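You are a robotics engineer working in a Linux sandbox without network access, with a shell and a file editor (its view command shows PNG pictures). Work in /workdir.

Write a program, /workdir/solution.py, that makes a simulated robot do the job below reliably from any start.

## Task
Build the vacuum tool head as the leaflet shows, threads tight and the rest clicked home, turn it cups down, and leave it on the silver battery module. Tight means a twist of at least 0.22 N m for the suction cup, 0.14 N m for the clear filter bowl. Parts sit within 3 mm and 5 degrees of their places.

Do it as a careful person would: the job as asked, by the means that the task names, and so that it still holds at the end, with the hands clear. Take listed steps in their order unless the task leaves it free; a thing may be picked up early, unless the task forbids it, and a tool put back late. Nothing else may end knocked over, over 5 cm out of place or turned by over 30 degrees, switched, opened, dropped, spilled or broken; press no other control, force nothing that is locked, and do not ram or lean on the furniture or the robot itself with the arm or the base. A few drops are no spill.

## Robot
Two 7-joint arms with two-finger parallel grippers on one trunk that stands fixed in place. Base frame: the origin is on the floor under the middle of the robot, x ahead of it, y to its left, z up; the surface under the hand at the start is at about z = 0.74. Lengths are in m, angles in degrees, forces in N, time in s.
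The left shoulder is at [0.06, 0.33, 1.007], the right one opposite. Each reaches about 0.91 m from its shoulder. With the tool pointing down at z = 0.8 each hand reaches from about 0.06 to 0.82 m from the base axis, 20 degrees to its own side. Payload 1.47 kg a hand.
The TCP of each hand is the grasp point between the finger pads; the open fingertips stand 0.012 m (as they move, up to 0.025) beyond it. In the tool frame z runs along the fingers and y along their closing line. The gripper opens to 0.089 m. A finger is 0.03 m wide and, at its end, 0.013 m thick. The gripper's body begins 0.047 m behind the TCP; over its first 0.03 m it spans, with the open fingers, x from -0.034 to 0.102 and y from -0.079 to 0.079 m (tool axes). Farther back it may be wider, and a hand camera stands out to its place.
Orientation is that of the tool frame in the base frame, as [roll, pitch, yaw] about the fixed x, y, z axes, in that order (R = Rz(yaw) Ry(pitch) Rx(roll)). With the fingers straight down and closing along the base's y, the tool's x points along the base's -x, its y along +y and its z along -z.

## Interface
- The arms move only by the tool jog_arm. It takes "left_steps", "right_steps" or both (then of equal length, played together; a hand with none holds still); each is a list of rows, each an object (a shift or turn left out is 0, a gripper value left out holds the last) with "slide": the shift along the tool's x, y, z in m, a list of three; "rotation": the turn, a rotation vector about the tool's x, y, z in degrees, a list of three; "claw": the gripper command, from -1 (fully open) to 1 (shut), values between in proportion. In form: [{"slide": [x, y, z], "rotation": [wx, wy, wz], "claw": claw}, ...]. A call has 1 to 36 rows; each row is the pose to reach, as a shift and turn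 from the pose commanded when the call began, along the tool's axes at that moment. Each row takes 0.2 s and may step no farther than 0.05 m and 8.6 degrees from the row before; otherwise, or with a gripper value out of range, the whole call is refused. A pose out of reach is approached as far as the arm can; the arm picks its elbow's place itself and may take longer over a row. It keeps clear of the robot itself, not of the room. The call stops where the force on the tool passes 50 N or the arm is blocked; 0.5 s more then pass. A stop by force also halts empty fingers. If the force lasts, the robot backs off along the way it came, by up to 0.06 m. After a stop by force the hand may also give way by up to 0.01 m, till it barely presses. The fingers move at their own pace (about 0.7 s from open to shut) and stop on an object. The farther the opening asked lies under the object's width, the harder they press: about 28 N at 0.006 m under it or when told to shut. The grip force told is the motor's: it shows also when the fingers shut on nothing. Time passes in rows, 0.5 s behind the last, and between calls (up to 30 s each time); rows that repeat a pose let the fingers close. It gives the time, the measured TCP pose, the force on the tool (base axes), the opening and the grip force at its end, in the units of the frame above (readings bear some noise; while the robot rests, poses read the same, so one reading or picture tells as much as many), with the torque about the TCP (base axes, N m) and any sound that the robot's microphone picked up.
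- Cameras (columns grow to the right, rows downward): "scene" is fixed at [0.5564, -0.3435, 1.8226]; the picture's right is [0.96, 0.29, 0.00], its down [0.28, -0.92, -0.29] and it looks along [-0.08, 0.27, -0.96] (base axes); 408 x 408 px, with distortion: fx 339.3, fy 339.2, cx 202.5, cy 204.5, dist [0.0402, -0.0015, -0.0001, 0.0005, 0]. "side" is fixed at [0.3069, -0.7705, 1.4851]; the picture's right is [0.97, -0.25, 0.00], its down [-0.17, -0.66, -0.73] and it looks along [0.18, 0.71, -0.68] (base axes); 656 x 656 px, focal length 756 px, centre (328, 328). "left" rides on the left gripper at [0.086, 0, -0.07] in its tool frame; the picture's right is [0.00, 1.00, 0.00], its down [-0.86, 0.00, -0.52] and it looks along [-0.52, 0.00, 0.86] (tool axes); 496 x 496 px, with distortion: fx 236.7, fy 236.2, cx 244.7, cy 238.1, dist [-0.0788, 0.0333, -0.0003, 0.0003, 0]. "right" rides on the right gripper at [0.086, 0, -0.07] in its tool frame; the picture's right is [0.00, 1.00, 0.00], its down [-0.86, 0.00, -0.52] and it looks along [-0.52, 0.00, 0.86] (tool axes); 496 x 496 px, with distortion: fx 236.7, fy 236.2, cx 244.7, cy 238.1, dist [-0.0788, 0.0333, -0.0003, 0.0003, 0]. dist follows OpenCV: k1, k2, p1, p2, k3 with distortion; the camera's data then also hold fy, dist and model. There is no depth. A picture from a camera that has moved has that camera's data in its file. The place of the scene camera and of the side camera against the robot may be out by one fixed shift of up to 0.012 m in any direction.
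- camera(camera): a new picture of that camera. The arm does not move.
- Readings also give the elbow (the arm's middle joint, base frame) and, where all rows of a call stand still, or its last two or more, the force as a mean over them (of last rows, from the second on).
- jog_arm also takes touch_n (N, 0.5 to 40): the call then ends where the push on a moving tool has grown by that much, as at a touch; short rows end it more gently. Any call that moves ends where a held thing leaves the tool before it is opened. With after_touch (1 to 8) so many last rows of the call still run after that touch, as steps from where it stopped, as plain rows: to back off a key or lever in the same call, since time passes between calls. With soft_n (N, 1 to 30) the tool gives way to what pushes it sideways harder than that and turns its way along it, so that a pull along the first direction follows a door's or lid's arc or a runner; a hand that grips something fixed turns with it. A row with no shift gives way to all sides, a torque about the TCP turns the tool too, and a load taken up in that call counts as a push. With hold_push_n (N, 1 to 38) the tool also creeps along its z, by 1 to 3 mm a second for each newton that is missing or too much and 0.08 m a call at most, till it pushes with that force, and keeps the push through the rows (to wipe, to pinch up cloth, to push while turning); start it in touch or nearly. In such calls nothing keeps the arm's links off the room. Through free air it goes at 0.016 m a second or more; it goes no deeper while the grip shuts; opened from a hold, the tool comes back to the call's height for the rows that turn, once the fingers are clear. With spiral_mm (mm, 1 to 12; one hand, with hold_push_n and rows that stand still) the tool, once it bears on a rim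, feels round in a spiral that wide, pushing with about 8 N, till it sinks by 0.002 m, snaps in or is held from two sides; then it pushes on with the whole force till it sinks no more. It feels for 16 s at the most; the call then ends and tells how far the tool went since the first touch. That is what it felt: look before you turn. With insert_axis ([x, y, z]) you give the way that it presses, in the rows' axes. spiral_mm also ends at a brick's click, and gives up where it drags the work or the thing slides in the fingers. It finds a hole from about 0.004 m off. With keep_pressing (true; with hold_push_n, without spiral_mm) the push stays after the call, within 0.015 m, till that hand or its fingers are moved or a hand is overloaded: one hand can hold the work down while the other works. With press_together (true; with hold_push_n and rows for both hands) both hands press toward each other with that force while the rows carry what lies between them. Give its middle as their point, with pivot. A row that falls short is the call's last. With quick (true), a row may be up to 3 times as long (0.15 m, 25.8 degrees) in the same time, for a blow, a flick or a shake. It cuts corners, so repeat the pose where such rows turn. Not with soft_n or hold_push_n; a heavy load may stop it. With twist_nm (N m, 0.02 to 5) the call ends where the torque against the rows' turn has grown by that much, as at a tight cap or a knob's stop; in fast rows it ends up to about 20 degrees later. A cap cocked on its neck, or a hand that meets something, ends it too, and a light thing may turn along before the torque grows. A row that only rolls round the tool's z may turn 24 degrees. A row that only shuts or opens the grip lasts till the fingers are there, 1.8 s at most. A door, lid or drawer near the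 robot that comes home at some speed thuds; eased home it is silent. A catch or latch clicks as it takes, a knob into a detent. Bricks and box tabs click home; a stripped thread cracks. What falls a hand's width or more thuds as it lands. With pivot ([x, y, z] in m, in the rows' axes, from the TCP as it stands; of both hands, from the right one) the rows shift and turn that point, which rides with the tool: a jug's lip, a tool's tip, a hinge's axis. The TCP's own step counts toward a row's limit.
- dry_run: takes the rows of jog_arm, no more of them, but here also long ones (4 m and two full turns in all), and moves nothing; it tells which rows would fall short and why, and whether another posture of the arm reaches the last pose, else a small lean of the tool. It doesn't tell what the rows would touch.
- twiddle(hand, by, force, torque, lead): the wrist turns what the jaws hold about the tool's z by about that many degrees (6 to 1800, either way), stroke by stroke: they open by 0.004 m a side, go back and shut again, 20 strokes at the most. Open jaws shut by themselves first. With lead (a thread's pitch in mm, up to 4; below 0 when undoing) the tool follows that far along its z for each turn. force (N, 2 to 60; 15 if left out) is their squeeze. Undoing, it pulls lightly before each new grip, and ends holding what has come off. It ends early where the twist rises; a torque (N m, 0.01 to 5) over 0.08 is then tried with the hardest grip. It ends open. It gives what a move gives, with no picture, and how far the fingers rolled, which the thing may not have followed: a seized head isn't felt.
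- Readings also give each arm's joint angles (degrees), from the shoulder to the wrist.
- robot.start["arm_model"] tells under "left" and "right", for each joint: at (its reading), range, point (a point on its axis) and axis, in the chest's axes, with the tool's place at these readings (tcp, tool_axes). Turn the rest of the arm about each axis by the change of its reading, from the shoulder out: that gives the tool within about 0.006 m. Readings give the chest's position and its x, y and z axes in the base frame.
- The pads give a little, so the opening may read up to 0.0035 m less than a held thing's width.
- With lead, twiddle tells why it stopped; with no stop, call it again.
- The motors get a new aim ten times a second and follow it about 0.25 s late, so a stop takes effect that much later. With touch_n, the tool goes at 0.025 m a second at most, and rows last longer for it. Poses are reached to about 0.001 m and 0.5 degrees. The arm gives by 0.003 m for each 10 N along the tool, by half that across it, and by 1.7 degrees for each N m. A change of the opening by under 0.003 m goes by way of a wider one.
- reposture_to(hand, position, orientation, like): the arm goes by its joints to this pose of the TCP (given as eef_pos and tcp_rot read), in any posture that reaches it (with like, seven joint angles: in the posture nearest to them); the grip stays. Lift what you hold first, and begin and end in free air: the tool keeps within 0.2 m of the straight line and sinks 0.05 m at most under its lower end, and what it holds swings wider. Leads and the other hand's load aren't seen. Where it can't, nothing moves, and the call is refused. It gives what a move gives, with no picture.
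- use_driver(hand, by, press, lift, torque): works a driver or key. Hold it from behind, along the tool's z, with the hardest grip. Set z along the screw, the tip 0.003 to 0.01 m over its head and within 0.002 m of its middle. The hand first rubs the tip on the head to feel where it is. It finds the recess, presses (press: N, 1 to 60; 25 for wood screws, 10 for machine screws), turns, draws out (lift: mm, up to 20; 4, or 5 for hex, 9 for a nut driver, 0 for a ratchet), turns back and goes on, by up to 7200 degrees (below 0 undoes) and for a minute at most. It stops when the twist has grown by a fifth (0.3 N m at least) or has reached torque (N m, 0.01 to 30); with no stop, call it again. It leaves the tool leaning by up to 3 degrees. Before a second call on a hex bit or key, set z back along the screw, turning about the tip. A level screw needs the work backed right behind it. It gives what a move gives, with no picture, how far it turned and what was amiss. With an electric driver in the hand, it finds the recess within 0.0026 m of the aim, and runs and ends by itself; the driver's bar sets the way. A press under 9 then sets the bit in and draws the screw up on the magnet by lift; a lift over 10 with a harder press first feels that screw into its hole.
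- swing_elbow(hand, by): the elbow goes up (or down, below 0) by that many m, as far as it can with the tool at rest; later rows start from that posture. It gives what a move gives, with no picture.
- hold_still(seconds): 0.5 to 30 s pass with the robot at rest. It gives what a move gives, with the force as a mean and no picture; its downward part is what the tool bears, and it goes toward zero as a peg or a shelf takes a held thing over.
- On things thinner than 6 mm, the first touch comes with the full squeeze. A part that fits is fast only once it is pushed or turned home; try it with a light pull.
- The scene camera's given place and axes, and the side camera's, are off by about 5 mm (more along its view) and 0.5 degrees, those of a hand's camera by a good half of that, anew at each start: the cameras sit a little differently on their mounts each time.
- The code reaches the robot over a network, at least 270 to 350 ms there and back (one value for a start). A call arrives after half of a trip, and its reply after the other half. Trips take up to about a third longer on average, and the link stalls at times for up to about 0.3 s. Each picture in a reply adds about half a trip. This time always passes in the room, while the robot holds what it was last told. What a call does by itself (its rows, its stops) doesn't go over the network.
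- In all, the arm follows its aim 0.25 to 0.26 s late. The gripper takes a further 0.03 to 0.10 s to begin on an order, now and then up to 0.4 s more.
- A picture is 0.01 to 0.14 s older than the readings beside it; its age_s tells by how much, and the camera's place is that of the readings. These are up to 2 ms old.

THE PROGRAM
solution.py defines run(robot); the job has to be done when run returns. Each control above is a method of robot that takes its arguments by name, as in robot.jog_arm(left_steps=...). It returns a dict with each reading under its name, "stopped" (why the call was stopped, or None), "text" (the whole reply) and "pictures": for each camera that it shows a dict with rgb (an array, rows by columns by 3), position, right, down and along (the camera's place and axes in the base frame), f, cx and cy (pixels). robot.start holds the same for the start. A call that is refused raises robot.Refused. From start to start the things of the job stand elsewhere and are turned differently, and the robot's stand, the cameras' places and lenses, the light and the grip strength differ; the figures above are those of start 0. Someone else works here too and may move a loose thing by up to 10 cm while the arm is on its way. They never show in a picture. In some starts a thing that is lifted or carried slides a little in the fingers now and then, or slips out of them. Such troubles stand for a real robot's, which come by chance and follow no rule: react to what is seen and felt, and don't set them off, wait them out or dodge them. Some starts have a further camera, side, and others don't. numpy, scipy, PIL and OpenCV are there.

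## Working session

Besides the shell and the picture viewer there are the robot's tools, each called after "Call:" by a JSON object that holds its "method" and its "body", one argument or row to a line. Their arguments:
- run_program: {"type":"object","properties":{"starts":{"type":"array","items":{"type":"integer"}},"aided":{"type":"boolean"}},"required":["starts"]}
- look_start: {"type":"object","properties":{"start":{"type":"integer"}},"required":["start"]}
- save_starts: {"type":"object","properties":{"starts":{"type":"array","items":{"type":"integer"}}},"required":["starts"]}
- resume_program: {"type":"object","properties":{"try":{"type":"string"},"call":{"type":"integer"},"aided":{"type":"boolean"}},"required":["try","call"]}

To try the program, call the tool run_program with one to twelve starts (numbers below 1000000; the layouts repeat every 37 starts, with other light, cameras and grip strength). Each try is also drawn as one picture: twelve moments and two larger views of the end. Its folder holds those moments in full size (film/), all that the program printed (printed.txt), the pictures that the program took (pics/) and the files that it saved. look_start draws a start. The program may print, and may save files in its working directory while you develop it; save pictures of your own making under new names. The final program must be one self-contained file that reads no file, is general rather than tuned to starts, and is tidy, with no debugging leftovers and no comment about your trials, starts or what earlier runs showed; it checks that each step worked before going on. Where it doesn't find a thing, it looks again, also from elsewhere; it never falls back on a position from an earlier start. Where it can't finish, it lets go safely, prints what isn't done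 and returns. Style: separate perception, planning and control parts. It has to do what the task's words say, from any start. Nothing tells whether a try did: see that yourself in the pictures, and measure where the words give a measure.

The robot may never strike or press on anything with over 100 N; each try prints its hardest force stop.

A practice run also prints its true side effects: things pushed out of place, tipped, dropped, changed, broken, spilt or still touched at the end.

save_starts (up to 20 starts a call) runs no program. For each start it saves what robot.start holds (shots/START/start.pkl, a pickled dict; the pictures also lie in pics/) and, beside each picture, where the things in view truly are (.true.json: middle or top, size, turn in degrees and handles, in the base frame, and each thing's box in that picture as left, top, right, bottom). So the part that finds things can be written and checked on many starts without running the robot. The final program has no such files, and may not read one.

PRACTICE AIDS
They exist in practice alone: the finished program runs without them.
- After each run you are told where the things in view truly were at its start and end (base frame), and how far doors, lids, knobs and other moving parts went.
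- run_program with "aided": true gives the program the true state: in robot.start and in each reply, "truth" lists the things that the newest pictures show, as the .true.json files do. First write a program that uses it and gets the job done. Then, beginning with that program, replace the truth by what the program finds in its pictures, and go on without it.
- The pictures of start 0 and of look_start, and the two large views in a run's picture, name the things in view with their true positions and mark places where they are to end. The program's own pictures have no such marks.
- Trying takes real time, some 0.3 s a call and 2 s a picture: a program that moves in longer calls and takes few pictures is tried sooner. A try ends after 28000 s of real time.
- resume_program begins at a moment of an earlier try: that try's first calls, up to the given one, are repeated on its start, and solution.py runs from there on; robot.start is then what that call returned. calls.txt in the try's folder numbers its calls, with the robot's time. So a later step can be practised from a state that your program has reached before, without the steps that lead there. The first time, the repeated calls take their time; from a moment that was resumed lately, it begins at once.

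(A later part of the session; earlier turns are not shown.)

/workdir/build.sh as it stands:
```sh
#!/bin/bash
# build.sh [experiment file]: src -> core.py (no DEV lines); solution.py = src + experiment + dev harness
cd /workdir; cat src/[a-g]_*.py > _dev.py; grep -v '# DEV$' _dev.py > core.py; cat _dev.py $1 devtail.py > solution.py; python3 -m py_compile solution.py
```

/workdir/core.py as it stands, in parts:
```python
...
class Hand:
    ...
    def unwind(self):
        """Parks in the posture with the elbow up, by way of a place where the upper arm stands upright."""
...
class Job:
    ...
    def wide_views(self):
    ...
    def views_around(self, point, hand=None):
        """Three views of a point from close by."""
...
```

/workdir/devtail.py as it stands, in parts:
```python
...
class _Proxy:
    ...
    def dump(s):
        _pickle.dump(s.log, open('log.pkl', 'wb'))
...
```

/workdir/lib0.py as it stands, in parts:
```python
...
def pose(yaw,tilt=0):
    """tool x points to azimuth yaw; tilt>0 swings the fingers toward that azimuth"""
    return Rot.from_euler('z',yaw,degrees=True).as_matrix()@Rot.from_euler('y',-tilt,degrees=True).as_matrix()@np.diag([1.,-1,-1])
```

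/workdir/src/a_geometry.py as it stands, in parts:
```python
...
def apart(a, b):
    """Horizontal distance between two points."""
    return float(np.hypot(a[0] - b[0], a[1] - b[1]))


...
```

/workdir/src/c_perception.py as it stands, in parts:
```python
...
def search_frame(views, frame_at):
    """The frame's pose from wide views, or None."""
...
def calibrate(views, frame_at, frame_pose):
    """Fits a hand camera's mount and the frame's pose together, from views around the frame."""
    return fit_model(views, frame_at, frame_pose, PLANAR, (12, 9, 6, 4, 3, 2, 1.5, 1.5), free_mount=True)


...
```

Call:
{"method": "run_program", "body": {
  "starts": [64,65,66,67,68,69,71,72,73,93,76,79],
  "aided": true
}}

```text
start 64: the program ran to its end; ended at 1712 s after 765 calls; force stops 0; side effects: none; picture: runs/026_start64/film.png
truly, at the start (base frame, m): silver battery module top [0.56, -0.35, 0.837], turned -90.0 degrees; tool head frame middle [0.521, -0.025, 0.778], turned -90.0 degrees; red spacer middle [0.62, 0.102, 0.76], turned -91.0 degrees; red spacer middle [0.538, 0.231, 0.76], turned 127.0 degrees; red spacer middle [0.41, 0.059, 0.76], turned -31.0 degrees; red spacer middle [0.586, 0.169, 0.76], turned -143.0 degrees; white filter middle [0.707, -0.022, 0.752], turned 2.0 degrees; suction cup middle [0.587, 0.278, 0.758], turned -179.0 degrees; suction cup middle [0.477, 0.328, 0.758], turned 75.0 degrees; suction cup middle [0.628, -0.024, 0.758], turned 18.0 degrees; suction cup middle [0.76, 0.191, 0.758], turned -71.0 degrees; clear filter bowl middle [0.637, 0.049, 0.759], turned 123.0 degrees; yellow ejector middle [0.737, -0.154, 0.757], turned -179.0 degrees; black silencer middle [0.692, 0.13, 0.752], turned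 110.0 degrees; orange tipped sensor middle [0.671, -0.129, 0.758], turned 131.0 degrees; orange tipped sensor middle [0.74, 0.033, 0.758], turned 170.0 degrees
truly, at the end (base frame, m): silver battery module top [0.56, -0.35, 0.837], turned -90.0 degrees; tool head frame middle [0.561, -0.349, 0.902], turned 89.0 degrees; red spacer middle [0.526, -0.431, 0.893], turned 103.0 degrees; red spacer middle [0.596, -0.267, 0.893], turned -101.0 degrees; red spacer middle [0.594, -0.432, 0.893], turned 25.0 degrees; red spacer middle [0.528, -0.266, 0.893], turned -160.0 degrees; white filter middle [0.561, -0.376, 0.892], turned -16.0 degrees; suction cup middle [0.594, -0.431, 0.855], turned 65.0 degrees; suction cup middle [0.528, -0.267, 0.855], turned -169.0 degrees; suction cup middle [0.526, -0.431, 0.855], turned -151.0 degrees; suction cup middle [0.596, -0.267, 0.855], turned 10.0 degrees; clear filter bowl middle [0.561, -0.375, 0.894], turned 108.0 degrees; yellow ejector middle [0.562, -0.313, 0.895], turned 105.0 degrees; black silencer middle [0.562, -0.313, 0.874], turned -87.0 degrees; orange tipped sensor middle [0.524, -0.34, 0.895], turned -127.0 degrees; orange tipped sensor middle [0.598, -0.34, 0.895], turned 170.0 degrees
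The head is built and stands on the module.
cpu 74

start 65: the program ran to its end; ended at 1500 s after 737 calls; force stops 0; side effects: none; picture: runs/026_start65/film.png
truly, at the start (base frame, m): silver battery module top [0.51, -0.25, 0.837], turned -90.0 degrees; tool head frame middle [0.417, 0.05, 0.778], turned 99.0 degrees; red spacer middle [0.469, 0.298, 0.76], turned 118.0 degrees; red spacer middle [0.363, 0.452, 0.76], turned 45.0 degrees; red spacer middle [0.721, -0.003, 0.76], turned 175.0 degrees; red spacer middle [0.535, 0.206, 0.76], turned 131.0 degrees; white filter middle [0.426, 0.357, 0.752], turned -114.0 degrees; suction cup middle [0.543, 0.328, 0.758], turned 132.0 degrees; suction cup middle [0.697, 0.231, 0.758], turned 112.0 degrees; suction cup middle [0.632, 0.431, 0.758], turned 131.0 degrees; suction cup middle [0.736, 0.14, 0.758], turned 60.0 degrees; clear filter bowl middle [0.54, -0.044, 0.759], turned -155.0 degrees; yellow ejector middle [0.611, 0.222, 0.757], turned 54.0 degrees; black silencer middle [0.603, -0.023, 0.752], turned -139.0 degrees; orange tipped sensor middle [0.396, 0.261, 0.758], turned 156.0 degrees; orange tipped sensor middle [0.698, 0.039, 0.758], turned -37.0 degrees
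truly, at the end (base frame, m): silver battery module top [0.51, -0.25, 0.837], turned -90.0 degrees; tool head frame middle [0.51, -0.26, 0.902], turned -90.0 degrees; red spacer middle [0.476, -0.178, 0.893], turned -64.0 degrees; red spacer middle [0.543, -0.342, 0.893], turned 53.0 degrees; red spacer middle [0.476, -0.342, 0.893], turned -160.0 degrees; red spacer middle [0.544, -0.179, 0.893], turned -93.0 degrees; white filter middle [0.51, -0.235, 0.892], turned 165.0 degrees; suction cup middle [0.544, -0.178, 0.855], turned 143.0 degrees; suction cup middle [0.476, -0.178, 0.855], turned 158.0 degrees; suction cup middle [0.543, -0.342, 0.855], turned 164.0 degrees; suction cup middle [0.475, -0.342, 0.855], turned -143.0 degrees; clear filter bowl middle [0.51, -0.234, 0.894], turned 8.0 degrees; yellow ejector middle [0.509, -0.296, 0.895], turned -63.0 degrees; black silencer middle [0.509, -0.296, 0.874], turned 151.0 degrees; orange tipped sensor middle [0.547, -0.269, 0.895], turned -125.0 degrees; orange tipped sensor middle [0.473, -0.269, 0.895], turned 24.0 degrees
The head is built and stands on the module.
cpu 80

start 66: the program ran to its end; ended at 1578 s after 724 calls; force stops 0; side effects: none; picture: runs/026_start66/film.png
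truly, at the start (base frame, m): silver battery module top [0.56, -0.3, 0.837], turned -90.0 degrees; tool head frame middle [0.466, 0.049, 0.778], turned 0.0 degrees; red spacer middle [0.455, -0.086, 0.76], turned 7.0 degrees; red spacer middle [0.73, 0.287, 0.76], turned 37.0 degrees; red spacer middle [0.73, 0.114, 0.76], turned -8.0 degrees; red spacer middle [0.671, 0.203, 0.76], turned -33.0 degrees; white filter middle [0.583, -0.047, 0.752], turned 71.0 degrees; suction cup middle [0.611, 0.239, 0.758], turned -76.0 degrees; suction cup middle [0.422, 0.341, 0.758], turned -18.0 degrees; suction cup middle [0.453, 0.148, 0.758], turned -88.0 degrees; suction cup middle [0.758, -0.103, 0.758], turned -107.0 degrees; clear filter bowl middle [0.769, 0.017, 0.759], turned 42.0 degrees; yellow ejector middle [0.628, 0.068, 0.757], turned 55.0 degrees; black silencer middle [0.539, -0.061, 0.752], turned 48.0 degrees; orange tipped sensor middle [0.642, -0.08, 0.758], turned -80.0 degrees; orange tipped sensor middle [0.605, 0.168, 0.758], turned -23.0 degrees
truly, at the end (base frame, m): silver battery module top [0.56, -0.3, 0.837], turned -90.0 degrees; tool head frame middle [0.56, -0.313, 0.902], turned 89.0 degrees; red spacer middle [0.526, -0.394, 0.893], turned 80.0 degrees; red spacer middle [0.527, -0.23, 0.893], turned 84.0 degrees; red spacer middle [0.595, -0.23, 0.893], turned 96.0 degrees; red spacer middle [0.592, -0.395, 0.893], turned 147.0 degrees; white filter middle [0.56, -0.339, 0.892], turned 10.0 degrees; suction cup middle [0.525, -0.394, 0.855], turned 85.0 degrees; suction cup middle [0.527, -0.23, 0.855], turned 7.0 degrees; suction cup middle [0.593, -0.395, 0.855], turned 67.0 degrees; suction cup middle [0.595, -0.231, 0.855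], turned -29.0 degrees; clear filter bowl middle [0.56, -0.339, 0.894], turned -129.0 degrees; yellow ejector middle [0.56, -0.277, 0.895], turned 132.0 degrees; black silencer middle [0.56, -0.277, 0.874], turned 35.0 degrees; orange tipped sensor middle [0.597, -0.304, 0.895], turned 110.0 degrees; orange tipped sensor middle [0.523, -0.303, 0.895], turned 174.0 degrees
Trying again, as the yellow ejector is not where it was.
The head is built and stands on the module.
cpu 86

start 67: the program ran to its end; ended at 1570 s after 742 calls; force stops 0; side effects: none; picture: runs/026_start67/film.png
truly, at the start (base frame, m): silver battery module top [0.46, -0.35, 0.837], turned -90.0 degrees; tool head frame middle [0.391, -0.028, 0.778], turned -91.0 degrees; red spacer middle [0.459, 0.267, 0.76], turned -47.0 degrees; red spacer middle [0.561, 0.235, 0.76], turned 91.0 degrees; red spacer middle [0.303, -0.04, 0.76], turned 59.0 degrees; red spacer middle [0.52, 0.329, 0.76], turned -43.0 degrees; white filter middle [0.61, -0.149, 0.752], turned 169.0 degrees; suction cup middle [0.553, 0.132, 0.758], turned -76.0 degrees; suction cup middle [0.347, 0.252, 0.758], turned -81.0 degrees; suction cup middle [0.494, 0.06, 0.758], turned 100.0 degrees; suction cup middle [0.504, -0.011, 0.758], turned 146.0 degrees; clear filter bowl middle [0.479, -0.156, 0.759], turned 16.0 degrees; yellow ejector middle [0.632, -0.027, 0.757], turned -9.0 degrees; black silencer middle [0.584, -0.186, 0.752], turned -179.0 degrees; orange tipped sensor middle [0.586, -0.024, 0.758], turned 99.0 degrees; orange tipped sensor middle [0.404, 0.116, 0.758], turned 19.0 degrees
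truly, at the end (base frame, m): tool head frame middle [0.461, -0.333, 0.902], turned 89.0 degrees; red spacer middle [0.428, -0.25, 0.893], turned 112.0 degrees; red spacer middle [0.496, -0.251, 0.893], turned -59.0 degrees; red spacer middle [0.426, -0.415, 0.893], turned -61.0 degrees; red spacer middle [0.494, -0.415, 0.893], turned 76.0 degrees; white filter middle [0.46, -0.359, 0.892], turned 164.0 degrees; suction cup middle [0.428, -0.25, 0.855], turned -50.0 degrees; suction cup middle [0.496, -0.251, 0.855], turned -16.0 degrees; suction cup middle [0.494, -0.415, 0.855], turned 138.0 degrees; suction cup middle [0.426, -0.414, 0.855], turned 87.0 degrees; clear filter bowl middle [0.46, -0.359, 0.894], turned -129.0 degrees; yellow ejector middle [0.461, -0.297, 0.895], turned 36.0 degrees; black silencer middle [0.461, -0.297, 0.874], turned 154.0 degrees; orange tipped sensor middle [0.498, -0.324, 0.895], turned -110.0 degrees; orange tipped sensor middle [0.424, -0.323, 0.895], turned 27.0 degrees; silver battery module middle [0.46, -0.35, 0.794], turned -90.0 degrees
Trying again, as the left hand shut to 0 mm instead of 40.
The head is built and stands on the module.
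cpu 81

start 68: the program ran to its end; ended at 1474 s after 717 calls; force stops 0; side effects: none; picture: runs/026_start68/film.png
truly, at the start (base frame, m): silver battery module top [0.56, -0.3, 0.837], turned -90.0 degrees; tool head frame middle [0.5, 0.011, 0.778], turned -95.0 degrees; red spacer middle [0.612, 0.183, 0.76], turned 159.0 degrees; red spacer middle [0.433, 0.276, 0.76], turned 153.0 degrees; red spacer middle [0.685, 0.137, 0.76], turned -93.0 degrees; red spacer middle [0.425, 0.194, 0.76], turned 17.0 degrees; white filter middle [0.591, 0.047, 0.752], turned 17.0 degrees; suction cup middle [0.776, 0.078, 0.758], turned 117.0 degrees; suction cup middle [0.667, 0.038, 0.758], turned 179.0 degrees; suction cup middle [0.622, -0.041, 0.758], turned 150.0 degrees; suction cup middle [0.511, 0.239, 0.758], turned 104.0 degrees; clear filter bowl middle [0.698, 0.191, 0.759], turned 2.0 degrees; yellow ejector middle [0.479, 0.405, 0.757], turned -38.0 degrees; black silencer middle [0.408, 0.003, 0.752], turned -91.0 degrees; orange tipped sensor middle [0.638, 0.127, 0.758], turned 52.0 degrees; orange tipped sensor middle [0.723, 0.023, 0.758], turned -144.0 degrees
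truly, at the end (base frame, m): silver battery module top [0.56, -0.3, 0.837], turned -90.0 degrees; tool head frame middle [0.563, -0.312, 0.902], turned 90.0 degrees; red spacer middle [0.529, -0.395, 0.893], turned -153.0 degrees; red spacer middle [0.597, -0.23, 0.893], turned -125.0 degrees; red spacer middle [0.529, -0.23, 0.893], turned 72.0 degrees; red spacer middle [0.597, -0.395, 0.893], turned -15.0 degrees; white filter middle [0.563, -0.339, 0.892], turned -70.0 degrees; suction cup middle [0.597, -0.23, 0.855], turned 127.0 degrees; suction cup middle [0.529, -0.23, 0.855], turned 71.0 degrees; suction cup middle [0.529, -0.394, 0.855], turned 79.0 degrees; suction cup middle [0.597, -0.394, 0.855], turned 142.0 degrees; clear filter bowl middle [0.563, -0.338, 0.894], turned -144.0 degrees; yellow ejector middle [0.563, -0.276, 0.895], turned 32.0 degrees; black silencer middle [0.563, -0.276, 0.874], turned 102.0 degrees; orange tipped sensor middle [0.526, -0.303, 0.895], turned -28.0 degrees; orange tipped sensor middle [0.6, -0.303, 0.895], turned 128.0 degrees
The head is built and stands on the module.
cpu 76

start 69: the program ran to its end; ended at 1452 s after 658 calls; force stops 0; side effects: none; picture: runs/026_start69/film.png
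truly, at the start (base frame, m): silver battery module top [0.61, -0.3, 0.837], turned -90.0 degrees; tool head frame middle [0.536, 0.006, 0.778], turned 2.0 degrees; red spacer middle [0.696, 0.307, 0.76], turned -88.0 degrees; red spacer middle [0.552, 0.21, 0.76], turned 60.0 degrees; red spacer middle [0.493, 0.26, 0.76], turned -155.0 degrees; red spacer middle [0.648, 0.092, 0.76], turned 88.0 degrees; white filter middle [0.478, 0.203, 0.752], turned 7.0 degrees; suction cup middle [0.832, 0.204, 0.758], turned 29.0 degrees; suction cup middle [0.524, 0.31, 0.758], turned 86.0 degrees; suction cup middle [0.513, 0.112, 0.758], turned 69.0 degrees; suction cup middle [0.644, 0.241, 0.758], turned 120.0 degrees; clear filter bowl middle [0.698, -0.071, 0.759], turned -93.0 degrees; yellow ejector middle [0.736, -0.171, 0.757], turned 118.0 degrees; black silencer middle [0.541, 0.259, 0.752], turned 6.0 degrees; orange tipped sensor middle [0.597, -0.11, 0.758], turned -139.0 degrees; orange tipped sensor middle [0.666, 0.16, 0.758], turned 64.0 degrees
truly, at the end (base frame, m): silver battery module top [0.61, -0.3, 0.837], turned -90.0 degrees; tool head frame middle [0.611, -0.313, 0.902], turned 89.0 degrees; red spacer middle [0.646, -0.232, 0.893], turned -169.0 degrees; red spacer middle [0.574, -0.394, 0.893], turned 56.0 degrees; red spacer middle [0.578, -0.23, 0.893], turned -62.0 degrees; red spacer middle [0.642, -0.396, 0.893], turned -37.0 degrees; white filter middle [0.61, -0.339, 0.892], turned 91.0 degrees; suction cup middle [0.647, -0.232, 0.855], turned -40.0 degrees; suction cup middle [0.579, -0.23, 0.855], turned -63.0 degrees; suction cup middle [0.575, -0.394, 0.855], turned -97.0 degrees; suction cup middle [0.643, -0.396, 0.855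], turned -135.0 degrees; clear filter bowl middle [0.61, -0.339, 0.894], turned 9.0 degrees; yellow ejector middle [0.612, -0.277, 0.895], turned -111.0 degrees; black silencer middle [0.612, -0.277, 0.874], turned 77.0 degrees; orange tipped sensor middle [0.648, -0.305, 0.895], turned -22.0 degrees; orange tipped sensor middle [0.574, -0.303, 0.895], turned 85.0 degrees
The head is built and stands on the module.
cpu 73

start 71: the program ran to its end; ended at 1418 s after 649 calls; force stops 0; side effects: none; picture: runs/026_start71/film.png
truly, at the start (base frame, m): silver battery module top [0.46, -0.25, 0.837], turned -90.0 degrees; tool head frame middle [0.376, 0.066, 0.778], turned 0.0 degrees; red spacer middle [0.554, 0.415, 0.76], turned -109.0 degrees; red spacer middle [0.394, 0.259, 0.76], turned 88.0 degrees; red spacer middle [0.356, 0.309, 0.76], turned 57.0 degrees; red spacer middle [0.425, 0.323, 0.76], turned -22.0 degrees; white filter middle [0.311, 0.233, 0.752], turned -17.0 degrees; suction cup middle [0.636, 0.391, 0.758], turned -17.0 degrees; suction cup middle [0.352, 0.384, 0.758], turned 74.0 degrees; suction cup middle [0.538, 0.134, 0.758], turned 38.0 degrees; suction cup middle [0.451, 0.236, 0.758], turned 148.0 degrees; clear filter bowl middle [0.674, -0.022, 0.759], turned -14.0 degrees; yellow ejector middle [0.458, 0.145, 0.757], turned 114.0 degrees; black silencer middle [0.553, 0.258, 0.752], turned -17.0 degrees; orange tipped sensor middle [0.579, 0.187, 0.758], turned -8.0 degrees; orange tipped sensor middle [0.661, -0.069, 0.758], turned -57.0 degrees
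truly, at the end (base frame, m): silver battery module top [0.46, -0.25, 0.837], turned -90.0 degrees; tool head frame middle [0.46, -0.264, 0.902], turned 91.0 degrees; red spacer middle [0.494, -0.182, 0.893], turned -141.0 degrees; red spacer middle [0.495, -0.345, 0.893], turned 34.0 degrees; red spacer middle [0.427, -0.346, 0.893], turned 81.0 degrees; red spacer middle [0.425, -0.183, 0.893], turned 149.0 degrees; white filter middle [0.461, -0.291, 0.892], turned 124.0 degrees; suction cup middle [0.494, -0.182, 0.855], turned 19.0 degrees; suction cup middle [0.426, -0.183, 0.855], turned -47.0 degrees; suction cup middle [0.427, -0.347, 0.855], turned -48.0 degrees; suction cup middle [0.495, -0.346, 0.855], turned -158.0 degrees; clear filter bowl middle [0.461, -0.29, 0.894], turned -62.0 degrees; yellow ejector middle [0.46, -0.228, 0.895], turned -23.0 degrees; black silencer middle [0.46, -0.228, 0.874], turned 117.0 degrees; orange tipped sensor middle [0.423, -0.256, 0.895], turned 164.0 degrees; orange tipped sensor middle [0.497, -0.255, 0.895], turned 87.0 degrees
The head is built and stands on the module.
cpu 73

start 72: the program ran to its end; ended at 1489 s after 702 calls; force stops 0; side effects: none; picture: runs/026_start72/film.png
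truly, at the start (base frame, m): silver battery module top [0.51, -0.2, 0.837], turned -90.0 degrees; tool head frame middle [0.432, 0.119, 0.778], turned 92.0 degrees; red spacer middle [0.544, 0.252, 0.76], turned 77.0 degrees; red spacer middle [0.537, 0.421, 0.76], turned 71.0 degrees; red spacer middle [0.388, 0.277, 0.76], turned 26.0 degrees; red spacer middle [0.44, 0.331, 0.76], turned 80.0 degrees; white filter middle [0.484, 0.468, 0.752], turned 163.0 degrees; suction cup middle [0.647, 0.289, 0.758], turned -179.0 degrees; suction cup middle [0.718, 0.288, 0.758], turned 171.0 degrees; suction cup middle [0.579, 0.164, 0.758], turned -70.0 degrees; suction cup middle [0.689, 0.399, 0.758], turned -83.0 degrees; clear filter bowl middle [0.652, 0.191, 0.759], turned 103.0 degrees; yellow ejector middle [0.478, 0.375, 0.757], turned 47.0 degrees; black silencer middle [0.595, -0.008, 0.752], turned -174.0 degrees; orange tipped sensor middle [0.548, 0.029, 0.758], turned 92.0 degrees; orange tipped sensor middle [0.723, 0.072, 0.758], turned 141.0 degrees
truly, at the end (base frame, m): silver battery module top [0.51, -0.2, 0.837], turned -90.0 degrees; tool head frame middle [0.512, -0.213, 0.902], turned -90.0 degrees; red spacer middle [0.478, -0.13, 0.893], turned -46.0 degrees; red spacer middle [0.477, -0.294, 0.893], turned -40.0 degrees; red spacer middle [0.546, -0.13, 0.893], turned 0.0 degrees; red spacer middle [0.546, -0.294, 0.893], turned -83.0 degrees; white filter middle [0.512, -0.187, 0.892], turned -109.0 degrees; suction cup middle [0.478, -0.13, 0.855], turned 102.0 degrees; suction cup middle [0.478, -0.294, 0.855], turned 43.0 degrees; suction cup middle [0.546, -0.131, 0.855], turned -43.0 degrees; suction cup middle [0.546, -0.295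, 0.855], turned -23.0 degrees; clear filter bowl middle [0.512, -0.187, 0.894], turned 118.0 degrees; yellow ejector middle [0.512, -0.249, 0.895], turned -36.0 degrees; black silencer middle [0.512, -0.249, 0.874], turned 136.0 degrees; orange tipped sensor middle [0.549, -0.222, 0.895], turned -88.0 degrees; orange tipped sensor middle [0.475, -0.221, 0.895], turned -153.0 degrees
The head is built and stands on the module.
cpu 75

start 73: the program ran to its end; ended at 1550 s after 700 calls; force stops 0; side effects: none; picture: runs/026_start73/film.png
truly, at the start (base frame, m): silver battery module top [0.46, -0.25, 0.837], turned -90.0 degrees; tool head frame middle [0.38, 0.084, 0.778], turned 89.0 degrees; red spacer middle [0.528, 0.012, 0.76], turned -90.0 degrees; red spacer middle [0.496, 0.329, 0.76], turned 163.0 degrees; red spacer middle [0.328, 0.234, 0.76], turned 112.0 degrees; red spacer middle [0.3, 0.176, 0.76], turned 3.0 degrees; white filter middle [0.505, -0.04, 0.752], turned -170.0 degrees; suction cup middle [0.584, 0.337, 0.758], turned 78.0 degrees; suction cup middle [0.382, 0.223, 0.758], turned -96.0 degrees; suction cup middle [0.562, 0.072, 0.758], turned -157.0 degrees; suction cup middle [0.337, 0.417, 0.758], turned -23.0 degrees; clear filter bowl middle [0.483, 0.046, 0.759], turned -101.0 degrees; yellow ejector middle [0.559, 0.259, 0.757], turned -166.0 degrees; black silencer middle [0.599, -0.058, 0.752], turned -143.0 degrees; orange tipped sensor middle [0.458, 0.258, 0.758], turned -131.0 degrees; orange tipped sensor middle [0.596, 0.153, 0.758], turned 119.0 degrees
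truly, at the end (base frame, m): silver battery module top [0.46, -0.25, 0.837], turned -90.0 degrees; tool head frame middle [0.462, -0.261, 0.902], turned -91.0 degrees; red spacer middle [0.429, -0.179, 0.893], turned 105.0 degrees; red spacer middle [0.426, -0.342, 0.893], turned -133.0 degrees; red spacer middle [0.497, -0.18, 0.893], turned -89.0 degrees; red spacer middle [0.494, -0.343, 0.893], turned -21.0 degrees; white filter middle [0.462, -0.236, 0.892], turned 158.0 degrees; suction cup middle [0.429, -0.178, 0.855], turned -160.0 degrees; suction cup middle [0.426, -0.342, 0.855], turned 104.0 degrees; suction cup middle [0.497, -0.18, 0.855], turned 40.0 degrees; suction cup middle [0.494, -0.344, 0.855], turned -66.0 degrees; clear filter bowl middle [0.462, -0.235, 0.894], turned -67.0 degrees; yellow ejector middle [0.461, -0.297, 0.895], turned 152.0 degrees; black silencer middle [0.461, -0.297, 0.874], turned 66.0 degrees; orange tipped sensor middle [0.498, -0.271, 0.895], turned 154.0 degrees; orange tipped sensor middle [0.424, -0.269, 0.895], turned -128.0 degrees
Trying again, as the left hand shut to 0 mm instead of 18.
The head is built and stands on the module.
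cpu 102

start 93: the program ran to its end; ended at 1473 s after 702 calls; force stops 0; side effects: none; picture: runs/026_start93/film.png
truly, at the start (base frame, m): silver battery module top [0.56, -0.3, 0.837], turned -90.0 degrees; tool head frame middle [0.49, 0.03, 0.778], turned -90.0 degrees; red spacer middle [0.586, -0.032, 0.76], turned 66.0 degrees; red spacer middle [0.403, 0.162, 0.76], turned -130.0 degrees; red spacer middle [0.633, 0.216, 0.76], turned -141.0 degrees; red spacer middle [0.585, 0.065, 0.76], turned -38.0 degrees; white filter middle [0.652, 0.015, 0.752], turned -81.0 degrees; suction cup middle [0.576, 0.297, 0.758], turned 140.0 degrees; suction cup middle [0.561, 0.21, 0.758], turned -64.0 degrees; suction cup middle [0.457, 0.36, 0.758], turned -82.0 degrees; suction cup middle [0.684, 0.098, 0.758], turned 128.0 degrees; clear filter bowl middle [0.591, -0.086, 0.759], turned 70.0 degrees; yellow ejector middle [0.398, 0.046, 0.757], turned 162.0 degrees; black silencer middle [0.694, -0.147, 0.752], turned -37.0 degrees; orange tipped sensor middle [0.464, -0.126, 0.758], turned -42.0 degrees; orange tipped sensor middle [0.588, 0.007, 0.758], turned -66.0 degrees
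truly, at the end (base frame, m): silver battery module top [0.56, -0.3, 0.837], turned -90.0 degrees; tool head frame middle [0.561, -0.3, 0.902], turned 90.0 degrees; red spacer middle [0.527, -0.382, 0.893], turned -85.0 degrees; red spacer middle [0.595, -0.383, 0.893], turned 138.0 degrees; red spacer middle [0.596, -0.218, 0.893], turned 169.0 degrees; red spacer middle [0.528, -0.218, 0.893], turned 19.0 degrees; white filter middle [0.561, -0.327, 0.892], turned 75.0 degrees; suction cup middle [0.527, -0.218, 0.855], turned 145.0 degrees; suction cup middle [0.596, -0.382, 0.855], turned -58.0 degrees; suction cup middle [0.595, -0.218, 0.855], turned -7.0 degrees; suction cup middle [0.528, -0.382, 0.855], turned 129.0 degrees; clear filter bowl middle [0.561, -0.326, 0.894], turned 154.0 degrees; yellow ejector middle [0.561, -0.264, 0.895], turned -93.0 degrees; black silencer middle [0.561, -0.264, 0.874], turned 14.0 degrees; orange tipped sensor middle [0.598, -0.291, 0.895], turned 129.0 degrees; orange tipped sensor middle [0.524, -0.291, 0.895], turned 134.0 degrees
The head is built and stands on the module.
cpu 80

start 76: the program ran to its end; ended at 1585 s after 744 calls; force stops 0; side effects: none; picture: runs/026_start76/film.png
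truly, at the start (base frame, m): silver battery module top [0.51, -0.25, 0.837], turned -90.0 degrees; tool head frame middle [0.387, 0.023, 0.778], turned -92.0 degrees; red spacer middle [0.565, 0.133, 0.76], turned -139.0 degrees; red spacer middle [0.389, 0.445, 0.76], turned 61.0 degrees; red spacer middle [0.532, 0.296, 0.76], turned -21.0 degrees; red spacer middle [0.614, 0.158, 0.76], turned -161.0 degrees; white filter middle [0.493, 0.224, 0.752], turned 22.0 degrees; suction cup middle [0.388, 0.174, 0.758], turned -100.0 degrees; suction cup middle [0.488, 0.016, 0.758], turned -104.0 degrees; suction cup middle [0.415, 0.333, 0.758], turned 118.0 degrees; suction cup middle [0.62, 0.103, 0.758], turned 14.0 degrees; clear filter bowl middle [0.586, -0.065, 0.759], turned 62.0 degrees; yellow ejector middle [0.45, 0.243, 0.757], turned -153.0 degrees; black silencer middle [0.467, 0.154, 0.752], turned -158.0 degrees; orange tipped sensor middle [0.707, 0.346, 0.758], turned -65.0 degrees; orange tipped sensor middle [0.557, 0.067, 0.758], turned -146.0 degrees
truly, at the end (base frame, m): silver battery module top [0.51, -0.25, 0.837], turned -90.0 degrees; tool head frame middle [0.508, -0.25, 0.902], turned 92.0 degrees; red spacer middle [0.477, -0.333, 0.893], turned 150.0 degrees; red spacer middle [0.54, -0.167, 0.893], turned 7.0 degrees; red spacer middle [0.545, -0.331, 0.893], turned 45.0 degrees; red spacer middle [0.473, -0.169, 0.893], turned -172.0 degrees; white filter middle [0.509, -0.276, 0.892], turned -1.0 degrees; suction cup middle [0.54, -0.167, 0.855], turned -75.0 degrees; suction cup middle [0.477, -0.333, 0.855], turned -35.0 degrees; suction cup middle [0.545, -0.331, 0.855], turned 166.0 degrees; suction cup middle [0.472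, -0.169, 0.855], turned -104.0 degrees; clear filter bowl middle [0.509, -0.276, 0.894], turned -81.0 degrees; yellow ejector middle [0.507, -0.214, 0.895], turned 145.0 degrees; black silencer middle [0.507, -0.214, 0.874], turned -141.0 degrees; orange tipped sensor middle [0.545, -0.24, 0.895], turned 76.0 degrees; orange tipped sensor middle [0.471, -0.242, 0.895], turned 163.0 degrees
Trying again, as the module is not to be seen.
The head is built and stands on the module.
cpu 83

start 79: the program ran to its end; ended at 1463 s after 691 calls; force stops 0; side effects: none; picture: runs/026_start79/film.png
truly, at the start (base frame, m): silver battery module top [0.56, -0.35, 0.837], turned -90.0 degrees; tool head frame middle [0.478, -0.043, 0.778], turned -90.0 degrees; red spacer middle [0.571, -0.144, 0.76], turned 68.0 degrees; red spacer middle [0.484, 0.152, 0.76], turned -113.0 degrees; red spacer middle [0.573, 0.322, 0.76], turned 168.0 degrees; red spacer middle [0.499, 0.095, 0.76], turned 157.0 degrees; white filter middle [0.625, 0.322, 0.752], turned -55.0 degrees; suction cup middle [0.675, -0.144, 0.758], turned -158.0 degrees; suction cup middle [0.445, 0.304, 0.758], turned -85.0 degrees; suction cup middle [0.718, 0.057, 0.758], turned 18.0 degrees; suction cup middle [0.633, -0.056, 0.758], turned -8.0 degrees; clear filter bowl middle [0.702, 0.15, 0.759], turned 84.0 degrees; yellow ejector middle [0.558, 0.143, 0.757], turned -105.0 degrees; black silencer middle [0.686, 0.235, 0.752], turned -121.0 degrees; orange tipped sensor middle [0.651, 0.169, 0.758], turned -120.0 degrees; orange tipped sensor middle [0.614, 0.105, 0.758], turned -19.0 degrees
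truly, at the end (base frame, m): silver battery module top [0.56, -0.35, 0.837], turned -90.0 degrees; tool head frame middle [0.558, -0.349, 0.902], turned 90.0 degrees; red spacer middle [0.592, -0.267, 0.893], turned -1.0 degrees; red spacer middle [0.524, -0.432, 0.893], turned 127.0 degrees; red spacer middle [0.525, -0.267, 0.893], turned -89.0 degrees; red spacer middle [0.592, -0.431, 0.893], turned 177.0 degrees; white filter middle [0.558, -0.376, 0.892], turned 99.0 degrees; suction cup middle [0.524, -0.268, 0.855], turned 13.0 degrees; suction cup middle [0.593, -0.431, 0.855], turned 4.0 degrees; suction cup middle [0.592, -0.267, 0.855], turned -174.0 degrees; suction cup middle [0.525, -0.432, 0.855], turned -143.0 degrees; clear filter bowl middle [0.558, -0.375, 0.894], turned 142.0 degrees; yellow ejector middle [0.558, -0.313, 0.895], turned 89.0 degrees; black silencer middle [0.558, -0.313, 0.874], turned 156.0 degrees; orange tipped sensor middle [0.595, -0.34, 0.895], turned 115.0 degrees; orange tipped sensor middle [0.521, -0.341, 0.895], turned 30.0 degrees
The head is built and stands on the module.
cpu 73
```

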